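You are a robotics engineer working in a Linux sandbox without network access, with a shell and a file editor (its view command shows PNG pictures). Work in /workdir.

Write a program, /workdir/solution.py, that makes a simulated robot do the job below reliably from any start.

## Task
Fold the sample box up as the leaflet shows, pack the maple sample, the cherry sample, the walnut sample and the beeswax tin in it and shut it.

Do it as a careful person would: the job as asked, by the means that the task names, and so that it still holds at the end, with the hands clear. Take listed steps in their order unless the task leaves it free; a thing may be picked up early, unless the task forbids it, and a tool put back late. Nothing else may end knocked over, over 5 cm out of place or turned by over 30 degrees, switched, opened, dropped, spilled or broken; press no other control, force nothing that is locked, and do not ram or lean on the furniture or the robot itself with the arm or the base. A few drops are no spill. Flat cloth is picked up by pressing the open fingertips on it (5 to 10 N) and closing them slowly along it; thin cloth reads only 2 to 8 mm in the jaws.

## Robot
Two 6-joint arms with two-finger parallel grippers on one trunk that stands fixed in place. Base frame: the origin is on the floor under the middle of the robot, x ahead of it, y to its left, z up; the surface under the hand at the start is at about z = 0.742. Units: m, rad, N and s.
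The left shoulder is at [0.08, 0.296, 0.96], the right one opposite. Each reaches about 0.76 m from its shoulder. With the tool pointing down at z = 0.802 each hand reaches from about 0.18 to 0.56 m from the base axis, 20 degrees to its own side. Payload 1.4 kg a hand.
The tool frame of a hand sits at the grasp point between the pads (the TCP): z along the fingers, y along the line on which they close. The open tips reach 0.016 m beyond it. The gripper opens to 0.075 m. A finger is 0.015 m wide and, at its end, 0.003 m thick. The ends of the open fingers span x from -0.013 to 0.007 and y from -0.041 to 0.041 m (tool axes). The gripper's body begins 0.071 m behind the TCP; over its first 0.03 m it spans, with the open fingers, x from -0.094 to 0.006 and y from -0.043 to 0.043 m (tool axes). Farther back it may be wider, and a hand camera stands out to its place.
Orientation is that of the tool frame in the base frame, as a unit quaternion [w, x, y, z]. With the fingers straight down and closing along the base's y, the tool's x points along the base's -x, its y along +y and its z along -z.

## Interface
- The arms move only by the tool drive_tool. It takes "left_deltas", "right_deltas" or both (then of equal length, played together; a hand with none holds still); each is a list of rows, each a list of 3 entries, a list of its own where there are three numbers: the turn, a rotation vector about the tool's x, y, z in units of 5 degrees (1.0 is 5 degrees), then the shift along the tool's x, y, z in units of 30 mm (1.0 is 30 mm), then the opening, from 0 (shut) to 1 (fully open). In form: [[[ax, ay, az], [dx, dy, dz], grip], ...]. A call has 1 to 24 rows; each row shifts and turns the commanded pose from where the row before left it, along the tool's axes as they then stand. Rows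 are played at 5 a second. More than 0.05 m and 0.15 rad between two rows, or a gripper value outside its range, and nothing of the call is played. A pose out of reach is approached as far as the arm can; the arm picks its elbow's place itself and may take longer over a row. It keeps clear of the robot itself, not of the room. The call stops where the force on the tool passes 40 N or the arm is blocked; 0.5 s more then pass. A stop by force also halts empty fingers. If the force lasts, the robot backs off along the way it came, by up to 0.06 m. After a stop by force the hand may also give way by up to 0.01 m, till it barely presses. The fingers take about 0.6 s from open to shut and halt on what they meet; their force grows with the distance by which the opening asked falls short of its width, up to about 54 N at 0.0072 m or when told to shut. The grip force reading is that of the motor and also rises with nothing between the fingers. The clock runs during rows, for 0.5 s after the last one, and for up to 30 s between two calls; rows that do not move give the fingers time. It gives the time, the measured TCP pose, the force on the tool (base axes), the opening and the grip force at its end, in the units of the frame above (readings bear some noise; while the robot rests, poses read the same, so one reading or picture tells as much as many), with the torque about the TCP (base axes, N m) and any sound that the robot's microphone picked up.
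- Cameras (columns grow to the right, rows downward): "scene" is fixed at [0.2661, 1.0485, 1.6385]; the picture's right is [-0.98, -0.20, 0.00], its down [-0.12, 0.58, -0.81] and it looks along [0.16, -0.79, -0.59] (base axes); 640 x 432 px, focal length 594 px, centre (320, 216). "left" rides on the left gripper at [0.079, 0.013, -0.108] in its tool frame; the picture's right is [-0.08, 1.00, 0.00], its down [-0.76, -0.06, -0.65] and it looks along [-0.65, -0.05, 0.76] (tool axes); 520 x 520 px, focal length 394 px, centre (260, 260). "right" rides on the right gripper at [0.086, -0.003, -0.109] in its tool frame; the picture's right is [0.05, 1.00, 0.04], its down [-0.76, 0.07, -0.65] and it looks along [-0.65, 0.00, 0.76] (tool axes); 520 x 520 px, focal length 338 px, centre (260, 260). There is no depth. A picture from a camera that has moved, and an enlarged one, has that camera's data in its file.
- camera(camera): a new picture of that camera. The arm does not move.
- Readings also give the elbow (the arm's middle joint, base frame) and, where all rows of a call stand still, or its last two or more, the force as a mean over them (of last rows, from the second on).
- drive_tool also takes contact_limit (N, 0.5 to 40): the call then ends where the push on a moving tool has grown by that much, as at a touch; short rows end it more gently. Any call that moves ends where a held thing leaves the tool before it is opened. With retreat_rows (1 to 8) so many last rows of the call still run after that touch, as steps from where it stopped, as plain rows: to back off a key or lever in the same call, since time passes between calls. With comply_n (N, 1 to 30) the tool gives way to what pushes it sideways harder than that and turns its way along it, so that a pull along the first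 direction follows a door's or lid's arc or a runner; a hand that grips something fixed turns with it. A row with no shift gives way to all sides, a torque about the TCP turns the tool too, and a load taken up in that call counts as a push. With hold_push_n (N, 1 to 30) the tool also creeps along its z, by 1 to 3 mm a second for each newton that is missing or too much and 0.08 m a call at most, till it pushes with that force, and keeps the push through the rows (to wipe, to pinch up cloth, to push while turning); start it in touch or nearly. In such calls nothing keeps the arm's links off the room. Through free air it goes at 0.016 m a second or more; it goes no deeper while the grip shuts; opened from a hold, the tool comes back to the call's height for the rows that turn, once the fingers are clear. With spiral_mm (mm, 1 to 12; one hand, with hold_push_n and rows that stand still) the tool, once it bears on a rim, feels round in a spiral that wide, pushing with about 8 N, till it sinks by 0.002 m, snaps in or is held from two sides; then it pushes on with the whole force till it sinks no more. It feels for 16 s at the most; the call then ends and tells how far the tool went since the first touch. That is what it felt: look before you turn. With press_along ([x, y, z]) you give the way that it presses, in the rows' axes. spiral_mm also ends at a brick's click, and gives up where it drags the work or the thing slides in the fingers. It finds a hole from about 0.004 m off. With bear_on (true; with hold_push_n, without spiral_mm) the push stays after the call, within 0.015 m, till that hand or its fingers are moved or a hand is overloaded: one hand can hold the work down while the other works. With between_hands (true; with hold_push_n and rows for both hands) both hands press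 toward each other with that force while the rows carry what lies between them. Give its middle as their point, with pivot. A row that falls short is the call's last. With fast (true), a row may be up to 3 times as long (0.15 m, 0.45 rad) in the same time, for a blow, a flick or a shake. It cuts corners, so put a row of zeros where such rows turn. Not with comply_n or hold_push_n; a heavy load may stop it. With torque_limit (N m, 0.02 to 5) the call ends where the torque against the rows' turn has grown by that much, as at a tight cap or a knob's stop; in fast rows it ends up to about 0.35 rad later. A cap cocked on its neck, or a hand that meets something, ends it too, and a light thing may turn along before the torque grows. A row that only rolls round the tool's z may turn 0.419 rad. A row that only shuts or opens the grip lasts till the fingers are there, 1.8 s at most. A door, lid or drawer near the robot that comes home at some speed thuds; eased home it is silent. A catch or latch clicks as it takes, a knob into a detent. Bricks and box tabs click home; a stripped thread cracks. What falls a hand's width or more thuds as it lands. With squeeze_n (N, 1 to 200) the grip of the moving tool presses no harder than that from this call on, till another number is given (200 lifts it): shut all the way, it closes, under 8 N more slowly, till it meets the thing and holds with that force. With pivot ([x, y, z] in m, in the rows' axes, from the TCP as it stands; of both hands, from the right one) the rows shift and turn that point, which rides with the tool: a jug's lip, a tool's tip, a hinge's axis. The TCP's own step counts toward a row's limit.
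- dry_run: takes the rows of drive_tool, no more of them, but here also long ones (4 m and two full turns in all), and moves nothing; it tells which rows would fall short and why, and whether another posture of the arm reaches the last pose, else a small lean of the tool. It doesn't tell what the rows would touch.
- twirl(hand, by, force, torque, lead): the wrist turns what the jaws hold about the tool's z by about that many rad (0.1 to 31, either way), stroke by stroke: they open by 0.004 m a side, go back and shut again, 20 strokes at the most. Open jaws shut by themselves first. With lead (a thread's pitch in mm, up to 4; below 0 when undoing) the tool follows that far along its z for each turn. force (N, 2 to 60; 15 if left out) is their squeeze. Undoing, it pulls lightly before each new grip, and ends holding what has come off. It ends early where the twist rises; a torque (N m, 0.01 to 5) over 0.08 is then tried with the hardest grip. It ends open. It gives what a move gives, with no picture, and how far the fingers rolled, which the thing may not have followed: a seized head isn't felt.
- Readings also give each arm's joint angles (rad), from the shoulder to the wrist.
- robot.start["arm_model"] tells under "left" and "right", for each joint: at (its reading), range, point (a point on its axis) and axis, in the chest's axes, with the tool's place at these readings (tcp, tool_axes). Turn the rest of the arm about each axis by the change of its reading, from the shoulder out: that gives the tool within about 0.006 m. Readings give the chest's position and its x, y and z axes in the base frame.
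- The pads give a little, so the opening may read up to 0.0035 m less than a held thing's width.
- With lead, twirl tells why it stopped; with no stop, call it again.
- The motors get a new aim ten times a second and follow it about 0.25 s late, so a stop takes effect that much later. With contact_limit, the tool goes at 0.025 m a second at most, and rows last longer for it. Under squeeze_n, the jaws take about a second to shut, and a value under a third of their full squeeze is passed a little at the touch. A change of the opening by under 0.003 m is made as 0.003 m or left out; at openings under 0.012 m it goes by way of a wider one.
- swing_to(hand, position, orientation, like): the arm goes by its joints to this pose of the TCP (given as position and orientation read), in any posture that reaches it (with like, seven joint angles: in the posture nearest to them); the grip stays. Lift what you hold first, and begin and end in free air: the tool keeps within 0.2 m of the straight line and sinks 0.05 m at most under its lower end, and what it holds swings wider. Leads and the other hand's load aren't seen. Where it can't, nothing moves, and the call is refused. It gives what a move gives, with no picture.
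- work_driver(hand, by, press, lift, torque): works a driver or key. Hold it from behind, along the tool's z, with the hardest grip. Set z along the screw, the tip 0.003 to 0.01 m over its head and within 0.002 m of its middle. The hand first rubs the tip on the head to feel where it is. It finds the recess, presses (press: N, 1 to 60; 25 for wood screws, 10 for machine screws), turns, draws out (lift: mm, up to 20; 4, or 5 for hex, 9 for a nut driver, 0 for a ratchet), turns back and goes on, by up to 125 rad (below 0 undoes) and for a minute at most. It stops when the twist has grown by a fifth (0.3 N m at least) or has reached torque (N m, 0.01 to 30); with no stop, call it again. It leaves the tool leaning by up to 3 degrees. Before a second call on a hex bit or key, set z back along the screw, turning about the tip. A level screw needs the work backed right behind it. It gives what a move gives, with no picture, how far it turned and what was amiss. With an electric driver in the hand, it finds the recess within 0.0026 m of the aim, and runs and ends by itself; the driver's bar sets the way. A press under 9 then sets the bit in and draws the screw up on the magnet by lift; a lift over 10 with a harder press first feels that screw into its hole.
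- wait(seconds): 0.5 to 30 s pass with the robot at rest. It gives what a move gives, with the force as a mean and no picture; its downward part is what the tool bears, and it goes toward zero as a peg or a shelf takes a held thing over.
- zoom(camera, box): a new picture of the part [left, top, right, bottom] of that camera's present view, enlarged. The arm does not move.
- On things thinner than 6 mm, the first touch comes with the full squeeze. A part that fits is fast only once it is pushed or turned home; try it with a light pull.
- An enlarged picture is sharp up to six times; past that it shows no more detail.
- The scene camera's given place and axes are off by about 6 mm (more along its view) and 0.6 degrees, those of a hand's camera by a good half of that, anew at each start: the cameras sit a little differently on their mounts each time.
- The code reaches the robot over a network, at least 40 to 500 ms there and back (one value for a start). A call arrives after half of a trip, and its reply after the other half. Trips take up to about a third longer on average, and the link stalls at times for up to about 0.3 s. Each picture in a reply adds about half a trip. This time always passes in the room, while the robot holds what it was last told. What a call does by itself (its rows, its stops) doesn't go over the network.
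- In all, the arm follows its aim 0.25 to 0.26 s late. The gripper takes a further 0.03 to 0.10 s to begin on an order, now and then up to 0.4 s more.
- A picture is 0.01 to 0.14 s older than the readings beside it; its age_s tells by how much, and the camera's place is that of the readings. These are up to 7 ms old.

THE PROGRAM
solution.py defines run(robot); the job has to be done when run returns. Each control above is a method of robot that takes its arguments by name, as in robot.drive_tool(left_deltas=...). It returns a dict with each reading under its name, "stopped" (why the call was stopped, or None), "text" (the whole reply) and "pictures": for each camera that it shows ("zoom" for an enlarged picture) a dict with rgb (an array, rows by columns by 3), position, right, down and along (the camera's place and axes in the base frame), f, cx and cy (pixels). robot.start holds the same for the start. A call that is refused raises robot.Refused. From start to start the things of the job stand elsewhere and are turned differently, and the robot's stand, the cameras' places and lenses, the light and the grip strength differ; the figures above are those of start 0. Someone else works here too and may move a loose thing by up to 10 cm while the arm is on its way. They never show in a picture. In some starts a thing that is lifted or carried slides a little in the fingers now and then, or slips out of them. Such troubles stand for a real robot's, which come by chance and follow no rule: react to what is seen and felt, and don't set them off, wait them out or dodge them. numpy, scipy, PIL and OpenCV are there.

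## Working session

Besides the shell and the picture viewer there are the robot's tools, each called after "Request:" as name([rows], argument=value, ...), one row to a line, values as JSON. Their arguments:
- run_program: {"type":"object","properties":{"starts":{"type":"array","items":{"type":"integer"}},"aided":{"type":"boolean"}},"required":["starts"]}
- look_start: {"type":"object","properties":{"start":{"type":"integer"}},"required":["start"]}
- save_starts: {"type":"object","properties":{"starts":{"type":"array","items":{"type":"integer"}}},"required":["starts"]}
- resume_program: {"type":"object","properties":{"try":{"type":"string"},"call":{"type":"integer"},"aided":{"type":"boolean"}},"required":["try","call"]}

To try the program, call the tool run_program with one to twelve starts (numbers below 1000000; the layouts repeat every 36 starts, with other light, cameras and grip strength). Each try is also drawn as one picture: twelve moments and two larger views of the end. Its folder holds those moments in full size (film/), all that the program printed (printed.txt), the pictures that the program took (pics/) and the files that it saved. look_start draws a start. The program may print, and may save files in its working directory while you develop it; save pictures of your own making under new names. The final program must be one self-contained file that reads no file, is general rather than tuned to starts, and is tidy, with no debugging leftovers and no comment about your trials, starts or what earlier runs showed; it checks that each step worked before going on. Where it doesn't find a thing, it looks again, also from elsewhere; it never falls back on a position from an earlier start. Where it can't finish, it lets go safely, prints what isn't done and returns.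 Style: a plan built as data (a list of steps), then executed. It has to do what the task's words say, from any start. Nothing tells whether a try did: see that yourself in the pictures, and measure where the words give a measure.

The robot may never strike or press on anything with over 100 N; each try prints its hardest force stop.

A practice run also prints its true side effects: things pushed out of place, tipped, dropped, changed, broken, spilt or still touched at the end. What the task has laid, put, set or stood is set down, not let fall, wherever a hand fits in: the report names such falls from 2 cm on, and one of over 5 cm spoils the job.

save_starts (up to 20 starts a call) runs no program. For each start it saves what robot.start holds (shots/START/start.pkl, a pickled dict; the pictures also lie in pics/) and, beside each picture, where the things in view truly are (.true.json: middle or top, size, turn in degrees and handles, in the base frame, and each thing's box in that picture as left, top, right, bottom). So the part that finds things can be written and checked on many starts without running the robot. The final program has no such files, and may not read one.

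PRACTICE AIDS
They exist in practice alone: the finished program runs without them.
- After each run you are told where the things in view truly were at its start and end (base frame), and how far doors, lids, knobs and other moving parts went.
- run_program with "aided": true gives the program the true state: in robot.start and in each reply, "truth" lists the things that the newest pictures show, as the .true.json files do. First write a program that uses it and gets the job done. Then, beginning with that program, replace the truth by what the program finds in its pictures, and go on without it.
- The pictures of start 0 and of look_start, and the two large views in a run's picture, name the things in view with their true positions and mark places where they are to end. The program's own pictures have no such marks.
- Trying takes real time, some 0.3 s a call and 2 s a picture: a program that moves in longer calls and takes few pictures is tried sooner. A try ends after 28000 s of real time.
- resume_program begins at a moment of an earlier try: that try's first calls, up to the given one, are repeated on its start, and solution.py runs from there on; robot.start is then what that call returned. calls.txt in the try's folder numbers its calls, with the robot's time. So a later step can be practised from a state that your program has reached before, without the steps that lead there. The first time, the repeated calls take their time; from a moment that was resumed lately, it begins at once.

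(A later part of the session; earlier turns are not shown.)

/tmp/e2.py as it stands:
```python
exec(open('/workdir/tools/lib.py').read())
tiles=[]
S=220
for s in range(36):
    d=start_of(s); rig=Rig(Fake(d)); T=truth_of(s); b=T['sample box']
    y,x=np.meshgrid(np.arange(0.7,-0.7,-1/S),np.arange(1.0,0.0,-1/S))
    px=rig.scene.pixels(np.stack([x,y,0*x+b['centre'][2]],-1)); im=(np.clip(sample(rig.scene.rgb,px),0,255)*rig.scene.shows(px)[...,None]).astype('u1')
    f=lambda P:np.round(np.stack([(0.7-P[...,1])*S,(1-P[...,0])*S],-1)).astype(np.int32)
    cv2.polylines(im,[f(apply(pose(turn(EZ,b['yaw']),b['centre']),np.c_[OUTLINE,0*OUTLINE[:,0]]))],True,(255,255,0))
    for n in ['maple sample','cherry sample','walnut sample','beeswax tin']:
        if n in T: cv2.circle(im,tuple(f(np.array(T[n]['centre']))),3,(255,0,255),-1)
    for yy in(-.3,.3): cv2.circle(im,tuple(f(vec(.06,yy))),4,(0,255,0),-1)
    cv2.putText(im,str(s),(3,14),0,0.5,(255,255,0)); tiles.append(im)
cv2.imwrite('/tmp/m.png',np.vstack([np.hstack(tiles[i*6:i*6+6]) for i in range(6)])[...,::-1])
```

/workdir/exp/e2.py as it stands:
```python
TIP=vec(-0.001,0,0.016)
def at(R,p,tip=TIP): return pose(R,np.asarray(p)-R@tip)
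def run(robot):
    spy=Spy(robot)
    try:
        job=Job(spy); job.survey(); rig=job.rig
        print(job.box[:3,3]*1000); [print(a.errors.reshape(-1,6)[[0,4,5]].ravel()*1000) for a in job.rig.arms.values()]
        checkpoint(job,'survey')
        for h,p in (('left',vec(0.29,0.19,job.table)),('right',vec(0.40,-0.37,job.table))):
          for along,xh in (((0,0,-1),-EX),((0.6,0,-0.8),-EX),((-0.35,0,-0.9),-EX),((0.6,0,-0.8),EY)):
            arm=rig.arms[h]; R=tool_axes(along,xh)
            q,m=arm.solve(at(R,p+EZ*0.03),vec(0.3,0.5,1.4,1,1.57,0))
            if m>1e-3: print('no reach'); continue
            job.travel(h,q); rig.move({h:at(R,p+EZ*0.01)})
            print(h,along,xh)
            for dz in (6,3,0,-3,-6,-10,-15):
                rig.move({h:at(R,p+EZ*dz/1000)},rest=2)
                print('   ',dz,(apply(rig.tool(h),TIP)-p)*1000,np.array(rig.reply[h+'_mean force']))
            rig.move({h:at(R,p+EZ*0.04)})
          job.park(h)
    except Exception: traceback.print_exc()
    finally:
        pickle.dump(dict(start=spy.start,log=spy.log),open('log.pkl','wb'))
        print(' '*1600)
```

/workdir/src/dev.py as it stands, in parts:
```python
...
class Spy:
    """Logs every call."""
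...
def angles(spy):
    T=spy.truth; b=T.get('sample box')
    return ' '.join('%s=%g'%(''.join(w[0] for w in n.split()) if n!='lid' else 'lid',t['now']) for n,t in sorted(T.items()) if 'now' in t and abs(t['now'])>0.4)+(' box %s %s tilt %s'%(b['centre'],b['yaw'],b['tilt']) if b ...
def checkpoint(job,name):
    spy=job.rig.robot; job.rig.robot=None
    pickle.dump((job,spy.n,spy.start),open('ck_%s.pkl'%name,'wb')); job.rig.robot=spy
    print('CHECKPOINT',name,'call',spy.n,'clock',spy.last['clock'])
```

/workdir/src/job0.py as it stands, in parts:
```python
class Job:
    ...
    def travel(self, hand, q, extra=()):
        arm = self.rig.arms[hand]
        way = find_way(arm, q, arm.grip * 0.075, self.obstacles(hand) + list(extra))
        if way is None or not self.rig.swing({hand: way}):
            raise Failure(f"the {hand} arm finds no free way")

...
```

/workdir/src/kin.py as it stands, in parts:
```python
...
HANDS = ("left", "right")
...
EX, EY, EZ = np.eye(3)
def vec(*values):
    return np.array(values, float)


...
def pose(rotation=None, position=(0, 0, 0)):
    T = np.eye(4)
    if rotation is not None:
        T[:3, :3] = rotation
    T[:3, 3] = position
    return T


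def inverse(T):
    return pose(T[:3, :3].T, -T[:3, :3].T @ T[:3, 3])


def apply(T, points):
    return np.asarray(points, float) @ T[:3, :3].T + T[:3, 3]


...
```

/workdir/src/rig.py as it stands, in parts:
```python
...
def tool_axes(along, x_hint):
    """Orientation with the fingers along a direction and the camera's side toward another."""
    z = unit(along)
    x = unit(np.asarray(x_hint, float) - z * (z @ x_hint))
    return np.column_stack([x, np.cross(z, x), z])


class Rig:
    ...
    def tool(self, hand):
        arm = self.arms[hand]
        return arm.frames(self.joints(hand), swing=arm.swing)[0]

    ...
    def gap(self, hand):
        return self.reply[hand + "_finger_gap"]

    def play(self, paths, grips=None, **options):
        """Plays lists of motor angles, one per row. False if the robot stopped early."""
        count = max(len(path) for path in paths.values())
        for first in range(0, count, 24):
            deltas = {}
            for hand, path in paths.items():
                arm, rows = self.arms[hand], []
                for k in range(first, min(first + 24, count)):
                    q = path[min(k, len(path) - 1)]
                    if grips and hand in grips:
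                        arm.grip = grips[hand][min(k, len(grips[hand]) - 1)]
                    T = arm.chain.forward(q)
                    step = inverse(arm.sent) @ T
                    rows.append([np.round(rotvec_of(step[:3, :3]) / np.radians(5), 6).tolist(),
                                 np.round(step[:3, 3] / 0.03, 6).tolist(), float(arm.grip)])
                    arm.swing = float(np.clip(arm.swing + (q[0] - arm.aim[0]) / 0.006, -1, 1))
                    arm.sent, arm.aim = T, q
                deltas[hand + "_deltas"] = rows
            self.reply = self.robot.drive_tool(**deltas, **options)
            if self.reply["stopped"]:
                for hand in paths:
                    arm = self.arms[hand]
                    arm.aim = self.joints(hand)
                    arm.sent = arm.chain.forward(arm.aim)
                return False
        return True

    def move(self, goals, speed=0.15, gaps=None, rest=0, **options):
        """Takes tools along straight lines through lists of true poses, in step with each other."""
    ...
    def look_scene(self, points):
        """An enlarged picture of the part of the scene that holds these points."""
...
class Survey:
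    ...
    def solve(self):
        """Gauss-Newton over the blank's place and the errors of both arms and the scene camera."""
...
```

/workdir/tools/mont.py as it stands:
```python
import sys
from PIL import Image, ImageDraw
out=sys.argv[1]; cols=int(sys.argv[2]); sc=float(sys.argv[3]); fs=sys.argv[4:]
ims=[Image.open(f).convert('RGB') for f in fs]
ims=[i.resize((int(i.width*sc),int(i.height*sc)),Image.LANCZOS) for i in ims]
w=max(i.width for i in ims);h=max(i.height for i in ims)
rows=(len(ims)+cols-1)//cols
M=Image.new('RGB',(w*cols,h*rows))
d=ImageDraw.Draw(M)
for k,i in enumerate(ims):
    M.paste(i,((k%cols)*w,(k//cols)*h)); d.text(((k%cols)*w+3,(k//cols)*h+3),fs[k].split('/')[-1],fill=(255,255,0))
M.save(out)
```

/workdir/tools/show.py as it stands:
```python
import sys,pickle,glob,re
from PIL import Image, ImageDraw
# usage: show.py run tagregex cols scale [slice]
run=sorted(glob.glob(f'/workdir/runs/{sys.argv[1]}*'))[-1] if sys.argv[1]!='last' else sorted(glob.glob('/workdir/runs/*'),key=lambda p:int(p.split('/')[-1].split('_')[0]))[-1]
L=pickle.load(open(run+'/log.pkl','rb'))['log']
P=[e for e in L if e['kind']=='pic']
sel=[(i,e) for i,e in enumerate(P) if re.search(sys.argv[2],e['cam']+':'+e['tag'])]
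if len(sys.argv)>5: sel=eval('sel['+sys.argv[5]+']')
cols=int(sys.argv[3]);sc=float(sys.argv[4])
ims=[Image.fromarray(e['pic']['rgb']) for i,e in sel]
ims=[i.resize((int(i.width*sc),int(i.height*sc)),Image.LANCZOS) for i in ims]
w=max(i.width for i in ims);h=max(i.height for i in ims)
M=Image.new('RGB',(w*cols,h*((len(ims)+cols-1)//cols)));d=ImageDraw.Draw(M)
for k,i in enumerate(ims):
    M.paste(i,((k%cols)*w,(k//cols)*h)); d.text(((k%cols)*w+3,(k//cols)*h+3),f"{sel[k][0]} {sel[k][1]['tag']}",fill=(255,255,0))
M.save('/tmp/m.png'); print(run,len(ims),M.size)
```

```bash
cd /workdir; ./out 85
```

```text
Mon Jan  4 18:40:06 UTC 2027
/workdir/runs/008_start2
scene [  6.    4.9 -12.9] [-0.5 -0.1  0.9]
[[178.7 275.3]
 [356.5 245.9]
 [260.8 261.7]
 [271.9 260. ]] 0.0749 0.0
left [ 0.6  1.  -2.4] [0.8 1.8 0. ]
candidates 148
left [-7.3  1.6 -9.8] [ 0.8  0.5 -0.4]
left [-1.   1.5 -1. ] [-0.2 -0.1 -0.2]
left [ 1.3  3.5 -1.9] [-0.   0.1  0.1]
left [ 0.4  0.1 -1. ] [-0.1  0.1 -0. ]
left [3.8 6.4 1.6] [-0.   0.3  0.4]
left [-3.9  4.3 -0.5] [ 0.3 -0.1 -0.2]
left [2.9 2.7 3.5] [ 0.2 -0.3 -0.4]
left [-2.2 -3.3 -2.6] [ 0.2 -0.1 -0.4]
left [-3.3 -1.3 -0.5] [ 0.3 -0.1 -0.3]
left [0.1 1.8 0.3] [0.1 0.1 0.1]
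[[135.6 212.4]
 [346.3 245.5]
 [236.9 228.3]
 [249.6 230.3]] 0.0749 0.0
no fit right
candidates 85
right [-21.5   7.3  -1.2] [1.  2.7 4.1]
right [-4.   0.8 -8.1] [-0.6  0.2  0.4]
right [ 6.9 -6.   6.1] [-0.2 -0.  -0.4]
right [-0.9 -6.4 -1.2] [ 0.5 -0.3 -0.7]
right [-0.9 -3.9  1.7] [ 0.4 -1.1 -0.3]
right [-14.2   3.7  -0.3] [0.5 0.7 1.4]
right [-4.8  2.7 -4.2] [-0.4  0.3  0.4]
right [-3.5  2.6 -0.8] [ 0.3 -0.   0.4]
right [-0.   0.9  0.5] [ 0.  -0.  -0.2]
right [ 0.3 -2.6 -0.6] [ 0.1 -0.4 -0.2]
[448.3 -16.7 735.3]
[ -6.6  23.4  -8.2 -17.  -17.3   3.4   2.2   1.   -3.    1.4 -28.8   0.6  -0.3   0.1  -3.    1.6  -0.8  12.3]
[ -6.7   1.9  11.5 -86.2  -8.8  83.8  -8.1  -0.5   2.1   2.7 -13.   -0.6  -0.6   0.   -3.2  -3.9   3.3  -7.1]
Traceback (most recent call last):
  File "solution.py", line 791, in run
    checkpoint(job,'survey')
    ~~~~~~~~~~^^^^^^^^^^^^^^
  File "solution.py", line 782, in checkpoint
    pickle.dump((job,spy.n,spy.start),open('ck_%s.pkl'%name,'wb')); job.rig.robot=spy
    ~~~~~~~~~~~^^^^^^^^^^^^^^^^^^^^^^^^^^^^^^^^^^^^^^^^^^^^^^^^^^^
_pickle.PicklingError: Can't pickle <class '<run_path>.Job'>: import of module '<run_path>' failed
                                                                                                                                                                                                                            
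```

```bash
cd /workdir; cat > src/head.py <<'E'
import sys as _sys
class _M:
    def __init__(s,g): s.__dict__=g
__name__='sol'; _sys.modules['sol']=_M(globals())
E
sed -i 's/cat $(cat ORDER)/cat head.py $(cat ORDER)/' mk; sed -i "1a _name=__name__; exec(open('/workdir/src/head.py').read())" tools/lib.py
cat >> src/dev.py <<'E'
def restore(spy,path):
    import glob
    job,n,start=pickle.load(open(glob.glob('/workdir/runs/'+path.replace('/','*/ck_')+'.pkl')[0],'rb'))
    job.rig.robot=spy; job.rig.reply=spy.start if 'clock' in spy.start else job.rig.reply; spy.last=job.rig.reply; spy.start=start; spy.n=n
    return job
def run(robot):
    spy=Spy(robot)
    try: main(spy)
    except Exception: traceback.print_exc(file=_sys.stdout)
    finally:
        pickle.dump(dict(start=spy.start,log=spy.log),open('log.pkl','wb'))
        print('.'*2000)
E
sed -i 's/| tail -${1:-80}/| head -n -1 | tail -${1:-80}/' out
python3 - <<'E'
s=open('exp/e2.py').read()
s=s.replace("def run(robot):\n    spy=Spy(robot)\n    try:\n","def main(spy):\n").split("    except Exception")[0]
open('exp/e2.py','w').write(s)
E
./mk e2
```

```text
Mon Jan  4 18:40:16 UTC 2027
```

Request:
run_program(starts=[2], aided=true)

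```text
start 2: the program ran to its end; ended at 130 s after 70 calls; force stops 0; side effects: none; picture: runs/009_start2/film.png
truly, at the start (base frame, m): sample box middle [0.441, -0.019, 0.737], turned -159.0 degrees; maple sample middle [0.522, 0.287, 0.744], turned 90.0 degrees; sample box inside top [0.442, -0.02, 0.739], turned -159.0 degrees; cherry sample middle [0.386, 0.282, 0.744], turned -52.0 degrees; walnut sample middle [0.685, 0.321, 0.744], turned 93.0 degrees; beeswax tin middle [0.312, -0.243, 0.745], turned -84.0 degrees; sample box right side middle [0.327, -0.062, 0.737], turned to 0.0 degrees (shut 90.0, open 0.0); sample box right front ear middle [0.289, 0.039, 0.737], turned to -0.0 degrees (shut 90.0, open 0.0); sample box inner wall middle [0.383, 0.135, 0.737], turned to -0.0 degrees (shut 90.0, open 0.0); sample box wall top middle [0.393, 0.109, 0.737], turned to -0.0 degrees (shut 90.0, open 0.0); sample box right back ear middle [0.365, -0.162, 0.737], turned to 0.0 degrees (shut 90.0, open 0.0); sample box front wall middle [0.403, 0.082, 0.737], turned to -0.0 degrees (shut 90.0, open 0.0); sample box left front ear middle [0.517, 0.125, 0.737], turned to -0.0 degrees (shut 90.0, open 0.0); sample box back wall middle [0.479, -0.119, 0.737], turned to -0.0 degrees (shut 90.0, open 0.0); sample box right lid wing middle [0.412, -0.257, 0.737], turned to 0.0 degrees (shut 90.0, open 0.0); sample box left side middle [0.555, 0.025, 0.737], turned to 0.0 degrees (shut 90.0, open 0.0)
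truly, at the end (base frame, m): sample box middle [0.441, -0.019, 0.737], turned -159.0 degrees; maple sample middle [0.522, 0.287, 0.744], turned 90.0 degrees; sample box inside top [0.442, -0.02, 0.739], turned -159.0 degrees; cherry sample middle [0.386, 0.282, 0.744], turned -52.0 degrees; walnut sample middle [0.685, 0.321, 0.744], turned 93.0 degrees; beeswax tin middle [0.312, -0.243, 0.745], turned -84.0 degrees; sample box inner wall middle [0.383, 0.135, 0.737], turned to -0.0 degrees (shut 90.0, open 0.0); sample box wall top middle [0.393, 0.109, 0.737], turned to -0.0 degrees (shut 90.0, open 0.0); sample box right front ear middle [0.289, 0.039, 0.737], turned to -0.0 degrees (shut 90.0, open 0.0); sample box front wall middle [0.403, 0.082, 0.737], turned to -0.0 degrees (shut 90.0, open 0.0); sample box left front ear middle [0.517, 0.125, 0.737], turned to -0.0 degrees (shut 90.0, open 0.0); sample box right side middle [0.327, -0.062, 0.737], turned to 0.0 degrees (shut 90.0, open 0.0); sample box left side middle [0.555, 0.025, 0.737], turned to 0.0 degrees (shut 90.0, open 0.0); sample box right back ear middle [0.365, -0.162, 0.737], turned to 0.0 degrees (shut 90.0, open 0.0); sample box right lid wing middle [0.412, -0.257, 0.737], turned to 0.0 degrees (shut 90.0, open 0.0); sample box back wall middle [0.479, -0.119, 0.737], turned to -0.0 degrees (shut 90.0, open 0.0)
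truly, parts that move: sample box right side turns from 90 (shut) to 0 (open) degrees: 0 at the start, 0 to 0 on the way, 0 at the end; sample box right front ear turns from 90 (shut) to 0 (open) degrees: -0 at the start, -0 to -0 on the way, -0 at the end; sample box inner wall turns from 90 (shut) to 0 (open) degrees: -0 at the start, -0 to -0 on the way, -0 at the end; sample box wall top turns from 90 (shut) to 0 (open) degrees: -0 at the start, -0 to -0 on the way, -0 at the end; sample box right back ear turns from 90 (shut) to 0 (open) degrees: 0 at the start, 0 to 0 on the way, 0 at the end; sample box front wall turns from 90 (shut) to 0 (open) degrees: -0 at the start, -0 to -0 on the way, -0 at the end; sample box left front ear turns from 90 (shut) to 0 (open) degrees: -0 at the start, -0 to -0 on the way, -0 at the end; sample box back wall turns from 90 (shut) to 0 (open) degrees: -0 at the start, -0 to -0 on the way, -0 at the end
70] left hand out of reach, approached as far as the arm can: row 1 (row 1: the arm would meet the robot's body; short by 0.004 m and 0.0 rad)
Traceback (most recent call last):
  File "solution.py", line 795, in run
    try: main(spy)
         ~~~~^^^^^
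  File "solution.py", line 815, in main
    print('   ',dz,(apply(rig.tool(h),TIP)-p)*1000,np.array(rig.reply[h+'_mean force']))
                                                            ~~~~~~~~~^^^^^^^^^^^^^^^^^
KeyError: 'left_mean force'
................................................................................................................................................................................................................................................................................................................................................................................................................................................................................................................................................................................................................................................................................................................................................................................................................................................................................................................................................................................................................................................................................................................................................................................................................................................................................................................................................................................................................................................................................................................................................................................................................................................................................................................................................................................................................................................................................................................................................................................................................................................................................
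```

```bash
cd /workdir; ./out 70
```

```text
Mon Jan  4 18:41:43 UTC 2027
/workdir/runs/009_start2
scene [  6.    4.8 -12.9] [-0.5 -0.1  0.9]
[[178.9 275.1]
 [356.3 245.8]
 [260.8 261.5]
 [271.9 259.7]] 0.0749 0.0
left [ 0.8  1.2 -2.1] [0.8 1.9 0. ]
candidates 148
left [ -7.8   2.6 -11.2] [ 1.   0.5 -0.4]
left [-1.4  1.7 -2. ] [-0.2 -0.  -0.2]
left [ 1.5  2.4 -0.4] [-0.2  0.  -0.1]
left [ 0.7  0.2 -2.3] [0.  0.3 0.1]
left [3.9 5.3 1.9] [-0.1  0.2  0.3]
left [-2.2  7.  -1.2] [0.3 0.  0.4]
left [4.3 3.3 5. ] [ 0.2 -0.5 -0.3]
left [-2.7 -1.9 -2.4] [ 0.3  0.1 -0.5]
left [-3.  -2.   0.2] [ 0.1 -0.2 -0.4]
left [0.1 0.1 1.2] [-0.1  0.  -0.1]
[[135.5 212.7]
 [346.  245.5]
 [236.6 228.3]
 [249.6 230.3]] 0.0749 0.0
no fit right
candidates 85
right [-20.4   6.4  -1.8] [1.  2.7 4.1]
right [-3.9 -0.2 -8.2] [-0.5  0.3  0.3]
right [ 5.8 -6.1  4.3] [-0.5  0.1 -0.3]
right [ -5.  -12.8  -6.6] [-0.7  0.  -0.9]
right [-3.1 -6.2  3.2] [ 0.4 -1.  -0.4]
right [-7.9  2.3  0.1] [ 0.4 -0.   0.3]
right [-3.1  2.2 -1.1] [0.  0.1 0.4]
right [-3.4  1.2 -0.7] [ 0.3 -0.1  0.3]
right [0.3 1.6 1.1] [ 0.1 -0.1 -0.2]
right [-0.7 -2.6  0.1] [ 0.  -0.3 -0.1]
[448.1 -15.7 735.1]
[ -7.1  27.2  -7.  -19.9 -18.3   4.4   2.7   0.7  -4.   -0.4 -32.5   0.6   0.    0.1  -4.4   0.6  -1.5  13.5]
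[ -5.5   1.7   5.5 -87.6  -8.3  78.7  -9.   -0.6   2.8   3.2 -14.1  -0.5   0.2  -0.2  -2.2  -3.9  -0.2  -2. ]
CHECKPOINT survey call 57 clock 112.0
left (0, 0, -1) [-1. -0. -0.]
    6 [-0.3 -0.3  6.6] [-1.   1.   1.5]
    3 [ 0.4 -0.8  4.7] [-0.2  0.7  1.4]
    0 [ 0.9 -0.4  2.2] [0.2 0.6 1.6]
    -3 [ 1.  -0.8 -0.5] [0.1 0.6 3.1]
    -6 [ 1.1 -0.8 -0.6] [-0.9  0.4  5.1]
    -10 [ 1.1 -0.8 -0.8] [-1.6  1.   9.4]
    -15 [ 1.1 -0.8 -0.9] [-2.7  2.  14.6]
   [68] left hand out of reach, approached as far as the arm can: row 4 (row 4: the arm would meet the robot's body; short by 0.004 m and 0.122 rad)
   [69] left hand out of reach, approached as far as the arm can: row 1 (row 1: the arm would meet the robot's body; short by 0.02 m and 0.0 rad)
left (0.6, 0, -0.8) [-1. -0. -0.]
   [70] left hand out of reach, approached as far as the arm can: row 1 (row 1: the arm would meet the robot's body; short by 0.004 m and 0.0 rad)
Traceback (most recent call last):
  File "solution.py", line 795, in run
    try: main(spy)
         ~~~~^^^^^
  File "solution.py", line 815, in main
    print('   ',dz,(apply(rig.tool(h),TIP)-p)*1000,np.array(rig.reply[h+'_mean force']))
                                                            ~~~~~~~~~^^^^^^^^^^^^^^^^^
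KeyError: 'left_mean force'
```

```bash
cd /workdir; python3 - <<'E'
s=open('src/rig.py').read()
s=s.replace('''if self.reply["stopped"]:''','''if self.reply["stopped"] or "out of reach" in self.reply["text"]:''')
open('src/rig.py','w').write(s)
s=open('src/dev.py').read()
s=s.replace("print('.'*2000)","print(' '*2000+'.')")
s+='''
TIP=vec(-0.001,0,0.016)
def at(R,p,tip=TIP): return pose(R,np.asarray(p,float)/1000-R@tip)
def goto(job,h,T):
    arm=job.rig.arms[h]; q,m=arm.solve(job.box@T,vec(0.5,0.5,1.4,1,1.57,0))
    assert m<1e-3,('no reach',np.degrees(q),m)
    job.travel(h,q)
def mv(job,speed=0.1,gaps=None,rest=2,opts={},**goals):
    return job.rig.move({h:[job.box@T for T in (g if isinstance(g,list) else [g])] for h,g in goals.items()},speed=speed,gaps=gaps,rest=rest,**opts)
def snap(job,tag,cams=('scene',),c=(0,0,0.03),r=0.13):
    rig=job.rig; spy=rig.robot; spy.tag=tag; T={}
    for cam in cams:
        if cam=='scene': rig.look_scene(apply(job.box,vec(*c)+r*np.array([[1,0,0],[-1,0,0],[0,1,0],[0,-1,0],[0,0,0.5]])))
        else: spy.camera(camera=cam)
        T.update(spy.truth)
    spy.truth=T
    print(f'[{spy.n}] {tag}:',angles(spy)); st(job)
def st(job):
    rig=job.rig
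    print('      ',*[f"{h[0]} {apply(inverse(job.box)@rig.tool(h),TIP)*1000} F{job.box[:3,:3].T@rig.reply.get(h+'_mean force',rig.reply[h+'_force'])} g{rig.gap(h)*1000:.1f}" for h in HANDS])
'''
open('src/dev.py','w').write(s)
E
cat > exp/e3.py <<'E'
def main(spy):
    job=restore(spy,'009/survey'); rig=job.rig
    RL=tool_axes((0,0.35,-1),-EY)
    goto(job,'left',at(RL,(-10,-50,40))); mv(job,left=at(RL,(-10,-50,-13)))
    R=tool_axes((-0.5,-0.2,-0.87),EY)
    P=lambda a,r:at(R,(96.5+3+r*np.cos(np.radians(a)),40,r*np.sin(np.radians(a))))
    goto(job,'right',at(R,(160,40,30))); mv(job,right=at(R,(160,40,-4)))
    S=lambda t:snap(job,t,('scene','right'),c=(0.1,0,0.02),r=0.1)
    S('down')
    mv(job,right=at(R,(144,40,-3)),speed=0.03); S('pushed')
    mv(job,right=[P(10,45),P(20,45)],speed=0.03); S('20')
    mv(job,right=[P(30,42),P(45,38)],speed=0.03); S('45')
    mv(job,right=[P(12,42)]); S('rel')
    mv(job,right=[P(45,38),P(70,38),P(90,38)]); S('90')
    mv(job,right=[P(70,38),P(45,38),P(20,42)]); S('rel')
    spy.wait(seconds=10); S('10s')
    mv(job,right=[P(45,38),P(70,38),P(90,38),P(105,40),P(120,42)]); S('120')
    mv(job,right=[P(100,42),P(70,38),P(45,38),P(20,42)]); S('rel')
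    spy.wait(seconds=10); S('10s')
E
./mk e3
```

```text
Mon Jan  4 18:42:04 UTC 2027
```

Request:
resume_program(try="009_start2", call=57, aided=true)

```text
start 2: the program ran to its end; ended at 171 s after 36 calls; force stops 2, the hardest at 53 N; side effects: sample box is still touched; picture: runs/010_start2/film.png
truly, at the start (base frame, m): sample box middle [0.441, -0.019, 0.737], turned -159.0 degrees; maple sample middle [0.522, 0.287, 0.744], turned 90.0 degrees; sample box inside top [0.442, -0.02, 0.739], turned -159.0 degrees; cherry sample middle [0.386, 0.282, 0.744], turned -52.0 degrees; walnut sample middle [0.685, 0.321, 0.744], turned 93.0 degrees; beeswax tin middle [0.312, -0.243, 0.745], turned -84.0 degrees; sample box right side middle [0.327, -0.062, 0.737], turned to 0.0 degrees (shut 90.0, open 0.0); sample box right front ear middle [0.289, 0.039, 0.737], turned to -0.0 degrees (shut 90.0, open 0.0); sample box inner wall middle [0.383, 0.135, 0.737], turned to -0.0 degrees (shut 90.0, open 0.0); sample box wall top middle [0.393, 0.109, 0.737], turned to -0.0 degrees (shut 90.0, open 0.0); sample box right back ear middle [0.365, -0.162, 0.737], turned to 0.0 degrees (shut 90.0, open 0.0); sample box front wall middle [0.403, 0.082, 0.737], turned to -0.0 degrees (shut 90.0, open 0.0); sample box left front ear middle [0.517, 0.125, 0.737], turned to -0.0 degrees (shut 90.0, open 0.0); sample box back wall middle [0.479, -0.119, 0.737], turned to -0.0 degrees (shut 90.0, open 0.0); sample box right lid wing middle [0.412, -0.257, 0.737], turned to 0.0 degrees (shut 90.0, open 0.0); sample box left side middle [0.555, 0.025, 0.737], turned to 0.0 degrees (shut 90.0, open 0.0)
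truly, at the end (base frame, m): sample box middle [0.441, -0.019, 0.737], turned -159.0 degrees; maple sample middle [0.522, 0.287, 0.744], turned 90.0 degrees; sample box inside top [0.442, -0.02, 0.739], turned -159.0 degrees; cherry sample middle [0.386, 0.282, 0.744], turned -52.0 degrees; walnut sample middle [0.685, 0.321, 0.744], turned 93.0 degrees; beeswax tin middle [0.312, -0.243, 0.745], turned -84.0 degrees; sample box right side middle [0.327, -0.062, 0.737], turned to -0.0 degrees (shut 90.0, open 0.0); sample box front wall middle [0.403, 0.082, 0.737], turned to -0.0 degrees (shut 90.0, open 0.0); sample box right back ear middle [0.365, -0.162, 0.737], turned to -0.0 degrees (shut 90.0, open 0.0); sample box wall top middle [0.393, 0.109, 0.737], turned to -0.0 degrees (shut 90.0, open 0.0); sample box inner wall middle [0.383, 0.135, 0.737], turned to 0.0 degrees (shut 90.0, open 0.0); sample box left front ear middle [0.517, 0.125, 0.737], turned to 0.0 degrees (shut 90.0, open 0.0); sample box left side middle [0.555, 0.025, 0.737], turned to -0.0 degrees (shut 90.0, open 0.0); sample box right front ear middle [0.289, 0.039, 0.737], turned to 0.0 degrees (shut 90.0, open 0.0); sample box back wall middle [0.479, -0.119, 0.737], turned to -0.0 degrees (shut 90.0, open 0.0); sample box right lid wing middle [0.412, -0.257, 0.737], turned to 0.0 degrees (shut 90.0, open 0.0)
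truly, parts that move: sample box right side turns from 90 (shut) to 0 (open) degrees: 0 at the start, 0 to 0 on the way, -0 at the end; sample box right front ear turns from 90 (shut) to 0 (open) degrees: -0 at the start, -0 to -0 on the way, 0 at the end; sample box inner wall turns from 90 (shut) to 0 (open) degrees: -0 at the start, -0 to -0 on the way, 0 at the end; sample box wall top turns from 90 (shut) to 0 (open) degrees: -0 at the start, -0 to -0 on the way, -0 at the end; sample box right back ear turns from 90 (shut) to 0 (open) degrees: 0 at the start, 0 to 0 on the way, -0 at the end; sample box front wall turns from 90 (shut) to 0 (open) degrees: -0 at the start, -0 to -0 on the way, -0 at the end; sample box left front ear turns from 90 (shut) to 0 (open) degrees: -0 at the start, -0 to -0 on the way, 0 at the end; sample box back wall turns from 90 (shut) to 0 (open) degrees: -0 at the start, -0 to -0 on the way, -0 at the end
737] -159.0 tilt 0
       l [-12.6 -50.    3.6] F[ 0.1 -0.2  0.1] g0.0 r [79.  39.2 37. ] F[3.1 0.3 1. ] g0.0
   [88] stops so far: 2, the hardest at 53 N
[90] rel:  box [0.441, -0.019, 0.737] -159.0 tilt 0
       l [-12.6 -50.    3.6] F[-0.1 -0.1  0.2] g0.0 r [137.4  39.4  15.7] F[-1.2  1.   2. ] g0.0
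   [91] stops so far: 2, the hardest at 53 N
[93] 10s:  box [0.441, -0.019, 0.737] -159.0 tilt 0
       l [-12.6 -50.    3.6] F[-0.1 -0.1  0.2] g0.0 r [137.4  39.4  15.7] F[-1.2  1.   2. ] g0.0
                                                                                                                                                                                                                                                                                                                                                                                                                                                                                                                                                                                                                                                                                                                                                                                                                                                                                                                                                                                                                                                                                                                                                                                                                                                                                                                                                                                                                                                                                                                                                                                                                                                                                                                                                                                                                                                                                                                                                                                                                                                                                .
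```

```bash
cd /workdir; ./out 70; python3 tools/show.py last right 6 0.55
```

```text
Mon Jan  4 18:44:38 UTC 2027
/workdir/runs/010_start2
   [61] stops so far: 1, the hardest at 53 N | stopped in row 4 (right hand): the force on the tool passed its limit at 53 N (the readings are from after the stop); the commanded pose is now the measured one
[63] down:  box [0.441, -0.019, 0.737] -159.0 tilt 0
       l [-12.7 -49.6   3.7] F[ 0.3 -0.6  7.6] g0.0 r [156.   39.9   7.3] F[13.3 -1.6 28. ] g0.0
   [64] stops so far: 2, the hardest at 53 N | stopped in row 2 (right hand): the force on the tool passed its limit at 40 N (the readings are from after the stop); the commanded pose is now the measured one
[66] pushed:  box [0.441, -0.019, 0.737] -159.0 tilt 0
       l [-12.7 -50.    3.6] F[ 0.5  0.5 -0.3] g0.0 r [158.1  40.7   4.3] F[ 1.1 -0.8  2. ] g0.0
   [67] stops so far: 2, the hardest at 53 N
[69] 20:  box [0.441, -0.019, 0.737] -159.0 tilt 0
       l [-12.6 -50.    3.6] F[-0.1  0.1  0.1] g0.0 r [144.1  40.3  12.9] F[ 0.5 -0.8 -2.5] g0.0
   [70] stops so far: 2, the hardest at 53 N
[72] 45:  box [0.441, -0.019, 0.737] -159.0 tilt 0
       l [-12.6 -50.    3.6] F[ 0.  -0.1  0.2] g0.0 r [128.7  39.5  25. ] F[ 2.  -0.5 -1.4] g0.0
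   [73] stops so far: 2, the hardest at 53 N
[75] rel:  box [0.441, -0.019, 0.737] -159.0 tilt 0
       l [-12.6 -50.    3.6] F[ 0.  -0.   0.1] g0.0 r [139.6  40.9   9.5] F[-0.6  1.2  1.9] g0.0
   [76] stops so far: 2, the hardest at 53 N
[78] 90:  box [0.441, -0.019, 0.737] -159.0 tilt 0
       l [-12.6 -50.    3.6] F[ 0.2 -0.   0.5] g0.0 r [99.4 39.9 39.5] F[2.9 0.2 1.1] g0.0
   [79] stops so far: 2, the hardest at 53 N
[81] rel:  box [0.441, -0.019, 0.737] -159.0 tilt 0
       l [-12.6 -50.    3.6] F[-0.2  0.1  0.1] g0.0 r [136.9  39.5  15.5] F[-0.8  0.8  2.3] g0.0
   [82] stops so far: 2, the hardest at 53 N
[84] 10s:  box [0.441, -0.019, 0.737] -159.0 tilt 0
       l [-12.6 -50.    3.6] F[-0.2  0.1  0.1] g0.0 r [136.9  39.5  15.5] F[-0.8  0.8  2.3] g0.0
   [85] stops so far: 2, the hardest at 53 N
[87] 120:  box [0.441, -0.019, 0.737] -159.0 tilt 0
       l [-12.6 -50.    3.6] F[ 0.1 -0.2  0.1] g0.0 r [79.  39.2 37. ] F[3.1 0.3 1. ] g0.0
   [88] stops so far: 2, the hardest at 53 N
[90] rel:  box [0.441, -0.019, 0.737] -159.0 tilt 0
       l [-12.6 -50.    3.6] F[-0.1 -0.1  0.2] g0.0 r [137.4  39.4  15.7] F[-1.2  1.   2. ] g0.0
   [91] stops so far: 2, the hardest at 53 N
[93] 10s:  box [0.441, -0.019, 0.737] -159.0 tilt 0
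       l [-12.6 -50.    3.6] F[-0.1 -0.1  0.2] g0.0 r [137.4  39.4  15.7] F[-1.2  1.   2. ] g0.0
/workdir/runs/010_start2 11 (1716, 572)
```

View /tmp/m.png

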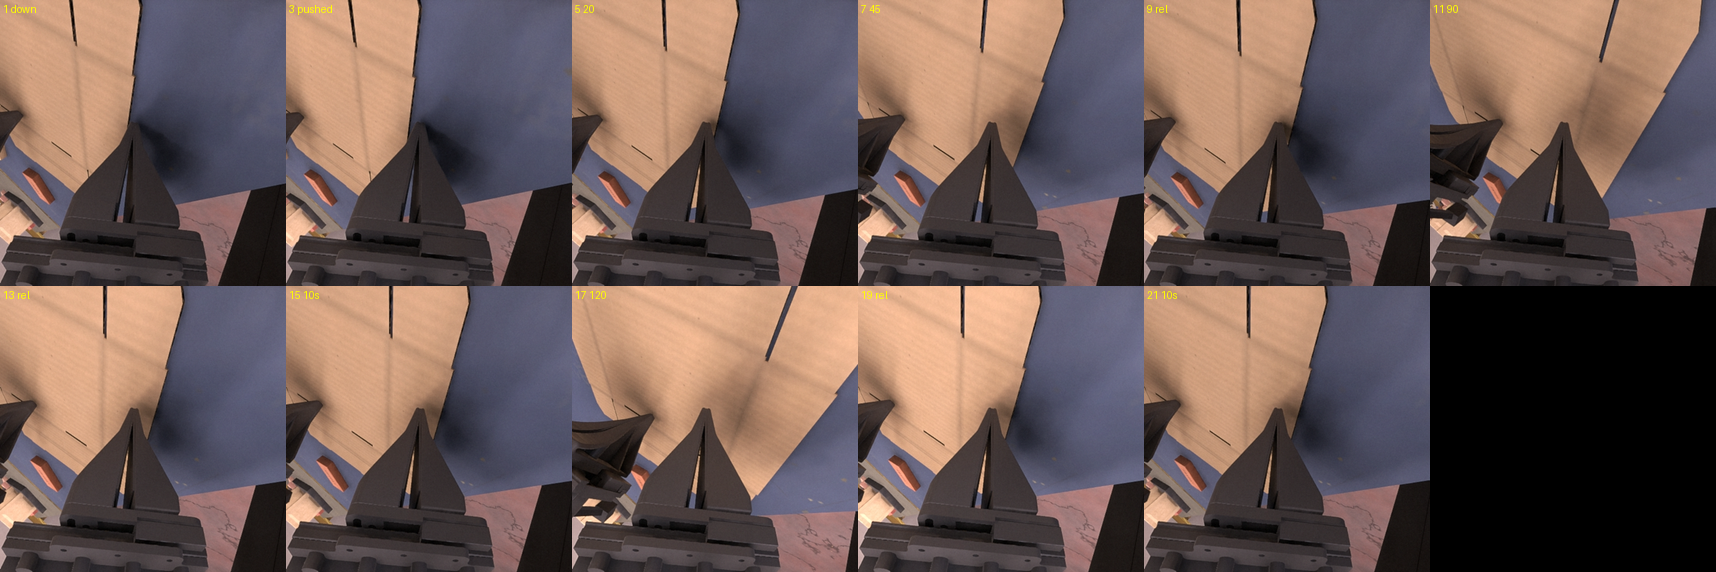

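```bash
cd /workdir; python3 - <<'E'
import pickle
L=pickle.load(open('runs/010_start2/log.pkl','rb'))['log']
for e in L:
    if e['kind']=='move' and e['n']<68: r=e['r']; print(e['n'],r['clock'],r['right_position'],r['right_force'],r['right_wrist_torque'],r['right_joint angles'],r['left_force'])
E
python3 tools/mont.py /tmp/m.png 2 1 runs/010_start2/film/0[56]*; ls runs/010_start2/film; python3 tools/show.py last scene 2 1 0:2
```

```text
58 115.3 [0.2055, -0.347, 1.0044] [0.6, 1.3, 0.9] [-0.01, 0.0, 0.0] [-0.311, -0.703, 0.0, 2.196, 1.203, 1.569, -0.012] [-3.9, 3.0, 1.0]
59 117.1 [0.2055, -0.347, 1.0044] [1.3, 1.3, 0.8] [-0.03, 0.02, -0.01] [-0.311, -0.703, 0.0, 2.196, 1.203, 1.569, -0.012] [-0.9, 2.7, 7.1]
60 121.8 [0.308, -0.1231, 0.77] [-4.2, -2.3, 1.2] [0.09, -0.08, -0.07] [0.763, 0.267, 0.0, 2.658, -0.267, 1.578, -1.299] [-0.2, 1.7, 8.2]
61 123.2 [0.3119, -0.12, 0.7462] [1.3, 1.1, 1.0] [-0.05, -0.02, -0.01] [0.768, 0.41, 0.0, 2.663, -0.431, 1.588, -1.302] [-0.9, -0.4, 0.4]
64 125.4 [0.311, -0.1225, 0.7435] [-1.3, 0.4, 2.0] [0.0, -0.07, -0.06] [0.764, 0.417, 0.0, 2.66, -0.421, 1.588, -1.306] [-0.3, -0.6, -0.3]
67 128.6 [0.324, -0.1168, 0.7525] [0.1, 1.2, -1.5] [-0.02, -0.03, -0.07] [0.742, 0.394, 0.0, 2.597, -0.328, 1.574, -1.319] [0.0, -0.1, 0.7]
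00_0s.png
01_17s.png
02_30s.png
03_42s.png
04_54s.png
05_66s.png
06_80s.png
07_97s.png
08_112s.png
09_129s.png
10_152s.png
11_171s.png
/workdir/runs/010_start2 2 (1280, 432)
```

View /workdir/runs/010_start2/film.png

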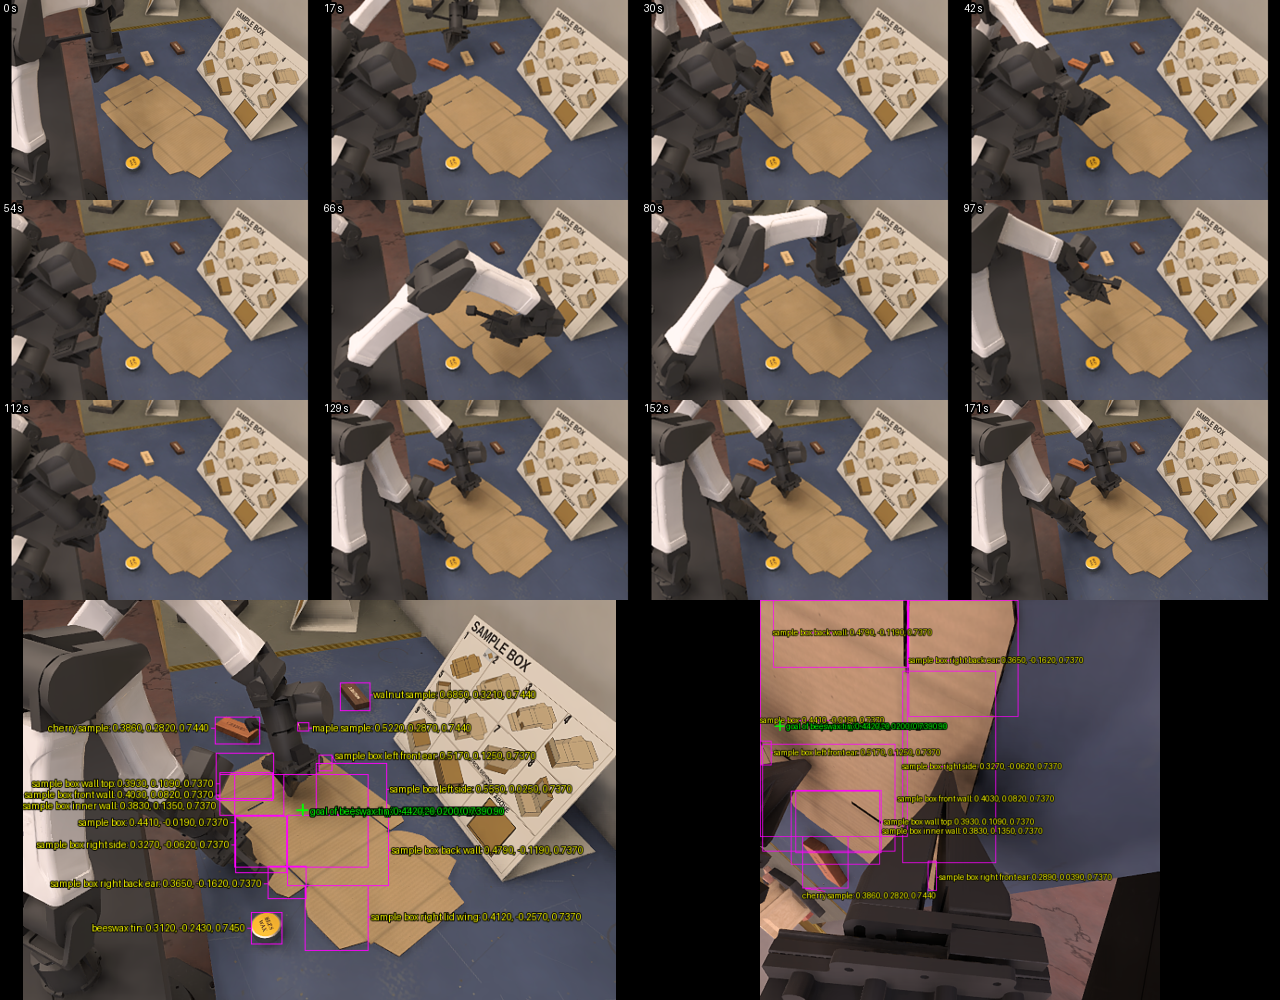

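```bash
cd /workdir
python3 - <<'E'
s=open('/workdir/src/rig.py').read()
s=s.replace('''                for hand in paths:
                    arm = self.arms[hand]
                    arm.aim''','''                for hand in HANDS if self.reply["stopped"] else paths:
                    arm = self.arms[hand]
                    arm.aim''')
open('/workdir/src/rig.py','w').write(s)
s=open('/workdir/src/dev.py').read()
s=s.replace("print(' '*2000+'.')","print('.'*2000)")
open('/workdir/src/dev.py','w').write(s)
s=open('/workdir/exp/e3.py').read()
s=s.replace("(-0.5,-0.2,-0.87)","(-0.3,0,-0.95)").replace("mv(job,right=at(R,(160,40,-4)))","\n    for z in (12,8,4,1,-2,-5): mv(job,right=at(R,(160,40,z)),speed=0.03); st(job)")
open('/workdir/exp/e3.py','w').write(s)
E
./mk e3
```

```text
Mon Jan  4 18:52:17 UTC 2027
```

Request:
resume_program(try="009_start2", call=57, aided=true)

```text
start 2: the program ran to its end; ended at 178 s after 41 calls; force stops 0; side effects: sample box is still touched; picture: runs/011_start2/film.png
truly, at the start (base frame, m): sample box middle [0.441, -0.019, 0.737], turned -159.0 degrees; maple sample middle [0.522, 0.287, 0.744], turned 90.0 degrees; sample box inside top [0.442, -0.02, 0.739], turned -159.0 degrees; cherry sample middle [0.386, 0.282, 0.744], turned -52.0 degrees; walnut sample middle [0.685, 0.321, 0.744], turned 93.0 degrees; beeswax tin middle [0.312, -0.243, 0.745], turned -84.0 degrees; sample box right side middle [0.327, -0.062, 0.737], turned to 0.0 degrees (shut 90.0, open 0.0); sample box right front ear middle [0.289, 0.039, 0.737], turned to -0.0 degrees (shut 90.0, open 0.0); sample box inner wall middle [0.383, 0.135, 0.737], turned to -0.0 degrees (shut 90.0, open 0.0); sample box wall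 top middle [0.393, 0.109, 0.737], turned to -0.0 degrees (shut 90.0, open 0.0); sample box right back ear middle [0.365, -0.162, 0.737], turned to 0.0 degrees (shut 90.0, open 0.0); sample box front wall middle [0.403, 0.082, 0.737], turned to -0.0 degrees (shut 90.0, open 0.0); sample box left front ear middle [0.517, 0.125, 0.737], turned to -0.0 degrees (shut 90.0, open 0.0); sample box back wall middle [0.479, -0.119, 0.737], turned to -0.0 degrees (shut 90.0, open 0.0); sample box right lid wing middle [0.412, -0.257, 0.737], turned to 0.0 degrees (shut 90.0, open 0.0); sample box left side middle [0.555, 0.025, 0.737], turned to 0.0 degrees (shut 90.0, open 0.0)
truly, at the end (base frame, m): sample box middle [0.441, -0.019, 0.737], turned -159.0 degrees; maple sample middle [0.522, 0.287, 0.744], turned 90.0 degrees; sample box inside top [0.442, -0.02, 0.739], turned -159.0 degrees; cherry sample middle [0.386, 0.282, 0.744], turned -52.0 degrees; walnut sample middle [0.685, 0.321, 0.744], turned 93.0 degrees; beeswax tin middle [0.312, -0.243, 0.745], turned -84.0 degrees; sample box right side middle [0.327, -0.062, 0.737], turned to 0.0 degrees (shut 90.0, open 0.0); sample box front wall middle [0.403, 0.082, 0.737], turned to 0.0 degrees (shut 90.0, open 0.0); sample box right back ear middle [0.365, -0.162, 0.737], turned to -0.0 degrees (shut 90.0, open 0.0); sample box wall top middle [0.393, 0.109, 0.737], turned to -0.0 degrees (shut 90.0, open 0.0); sample box inner wall middle [0.383, 0.135, 0.737], turned to 0.0 degrees (shut 90.0, open 0.0); sample box left front ear middle [0.518, 0.125, 0.737], turned to 0.0 degrees (shut 90.0, open 0.0); sample box left side middle [0.556, 0.024, 0.737], turned to 0.0 degrees (shut 90.0, open 0.0); sample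 box right front ear middle [0.289, 0.039, 0.737], turned to 0.0 degrees (shut 90.0, open 0.0); sample box back wall middle [0.479, -0.119, 0.737], turned to -0.0 degrees (shut 90.0, open 0.0); sample box right lid wing middle [0.412, -0.257, 0.737], turned to 0.0 degrees (shut 90.0, open 0.0)
truly, parts that move: sample box right side turns from 90 (shut) to 0 (open) degrees: 0 at the start, 0 to 0 on the way, 0 at the end; sample box right front ear turns from 90 (shut) to 0 (open) degrees: -0 at the start, -0 to -0 on the way, 0 at the end; sample box inner wall turns from 90 (shut) to 0 (open) degrees: -0 at the start, -0 to -0 on the way, 0 at the end; sample box wall top turns from 90 (shut) to 0 (open) degrees: -0 at the start, -0 to -0 on the way, -0 at the end; sample box right back ear turns from 90 (shut) to 0 (open) degrees: 0 at the start, 0 to 0 on the way, -0 at the end; sample box front wall turns from 90 (shut) to 0 (open) degrees: -0 at the start, -0 to -0 on the way, 0 at the end; sample box left front ear turns from 90 (shut) to 0 (open) degrees: -0 at the start, -0 to -0 on the way, 0 at the end; sample box back wall turns from 90 (shut) to 0 (open) degrees: -0 at the start, -0 to -0 on the way, -0 at the end
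2  6.9] g0.0 r [137.7  39.5  17.3] F[-0.9  0.6  1.6] g0.0
[92] 120:  box [0.441, -0.019, 0.737] -159.0 tilt 0
       l [-12.4 -48.6   2.5] F[ 1.4 -2.2  6.8] g0.0 r [79.8 39.3 38.3] F[4.2 0.8 0.7] g0.0
[95] rel:  box [0.441, -0.019, 0.737] -159.0 tilt 0
       l [-12.4 -48.6   2.5] F[ 1.2 -2.4  7.2] g0.0 r [137.9  40.2  16.9] F[-1.2  0.4  1. ] g0.0
[98] 10s:  box [0.441, -0.019, 0.737] -159.0 tilt 0
       l [-12.4 -48.6   2.5] F[ 1.2 -2.4  7.2] g0.0 r [137.9  40.2  16.9] F[-1.2  0.4  1. ] g0.0
.............................................................................................................................................................................................................................................................................................................................................................................................................................................................................................................................................................................................................................................................................................................................................................................................................................................................................................................................................................................................................................................................................................................................................................................................................................................................................................................................................................................................................................................................................................................................................................................................................................................................................................................................................................................................................................................................................................................................................................................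...................................................................................................
```

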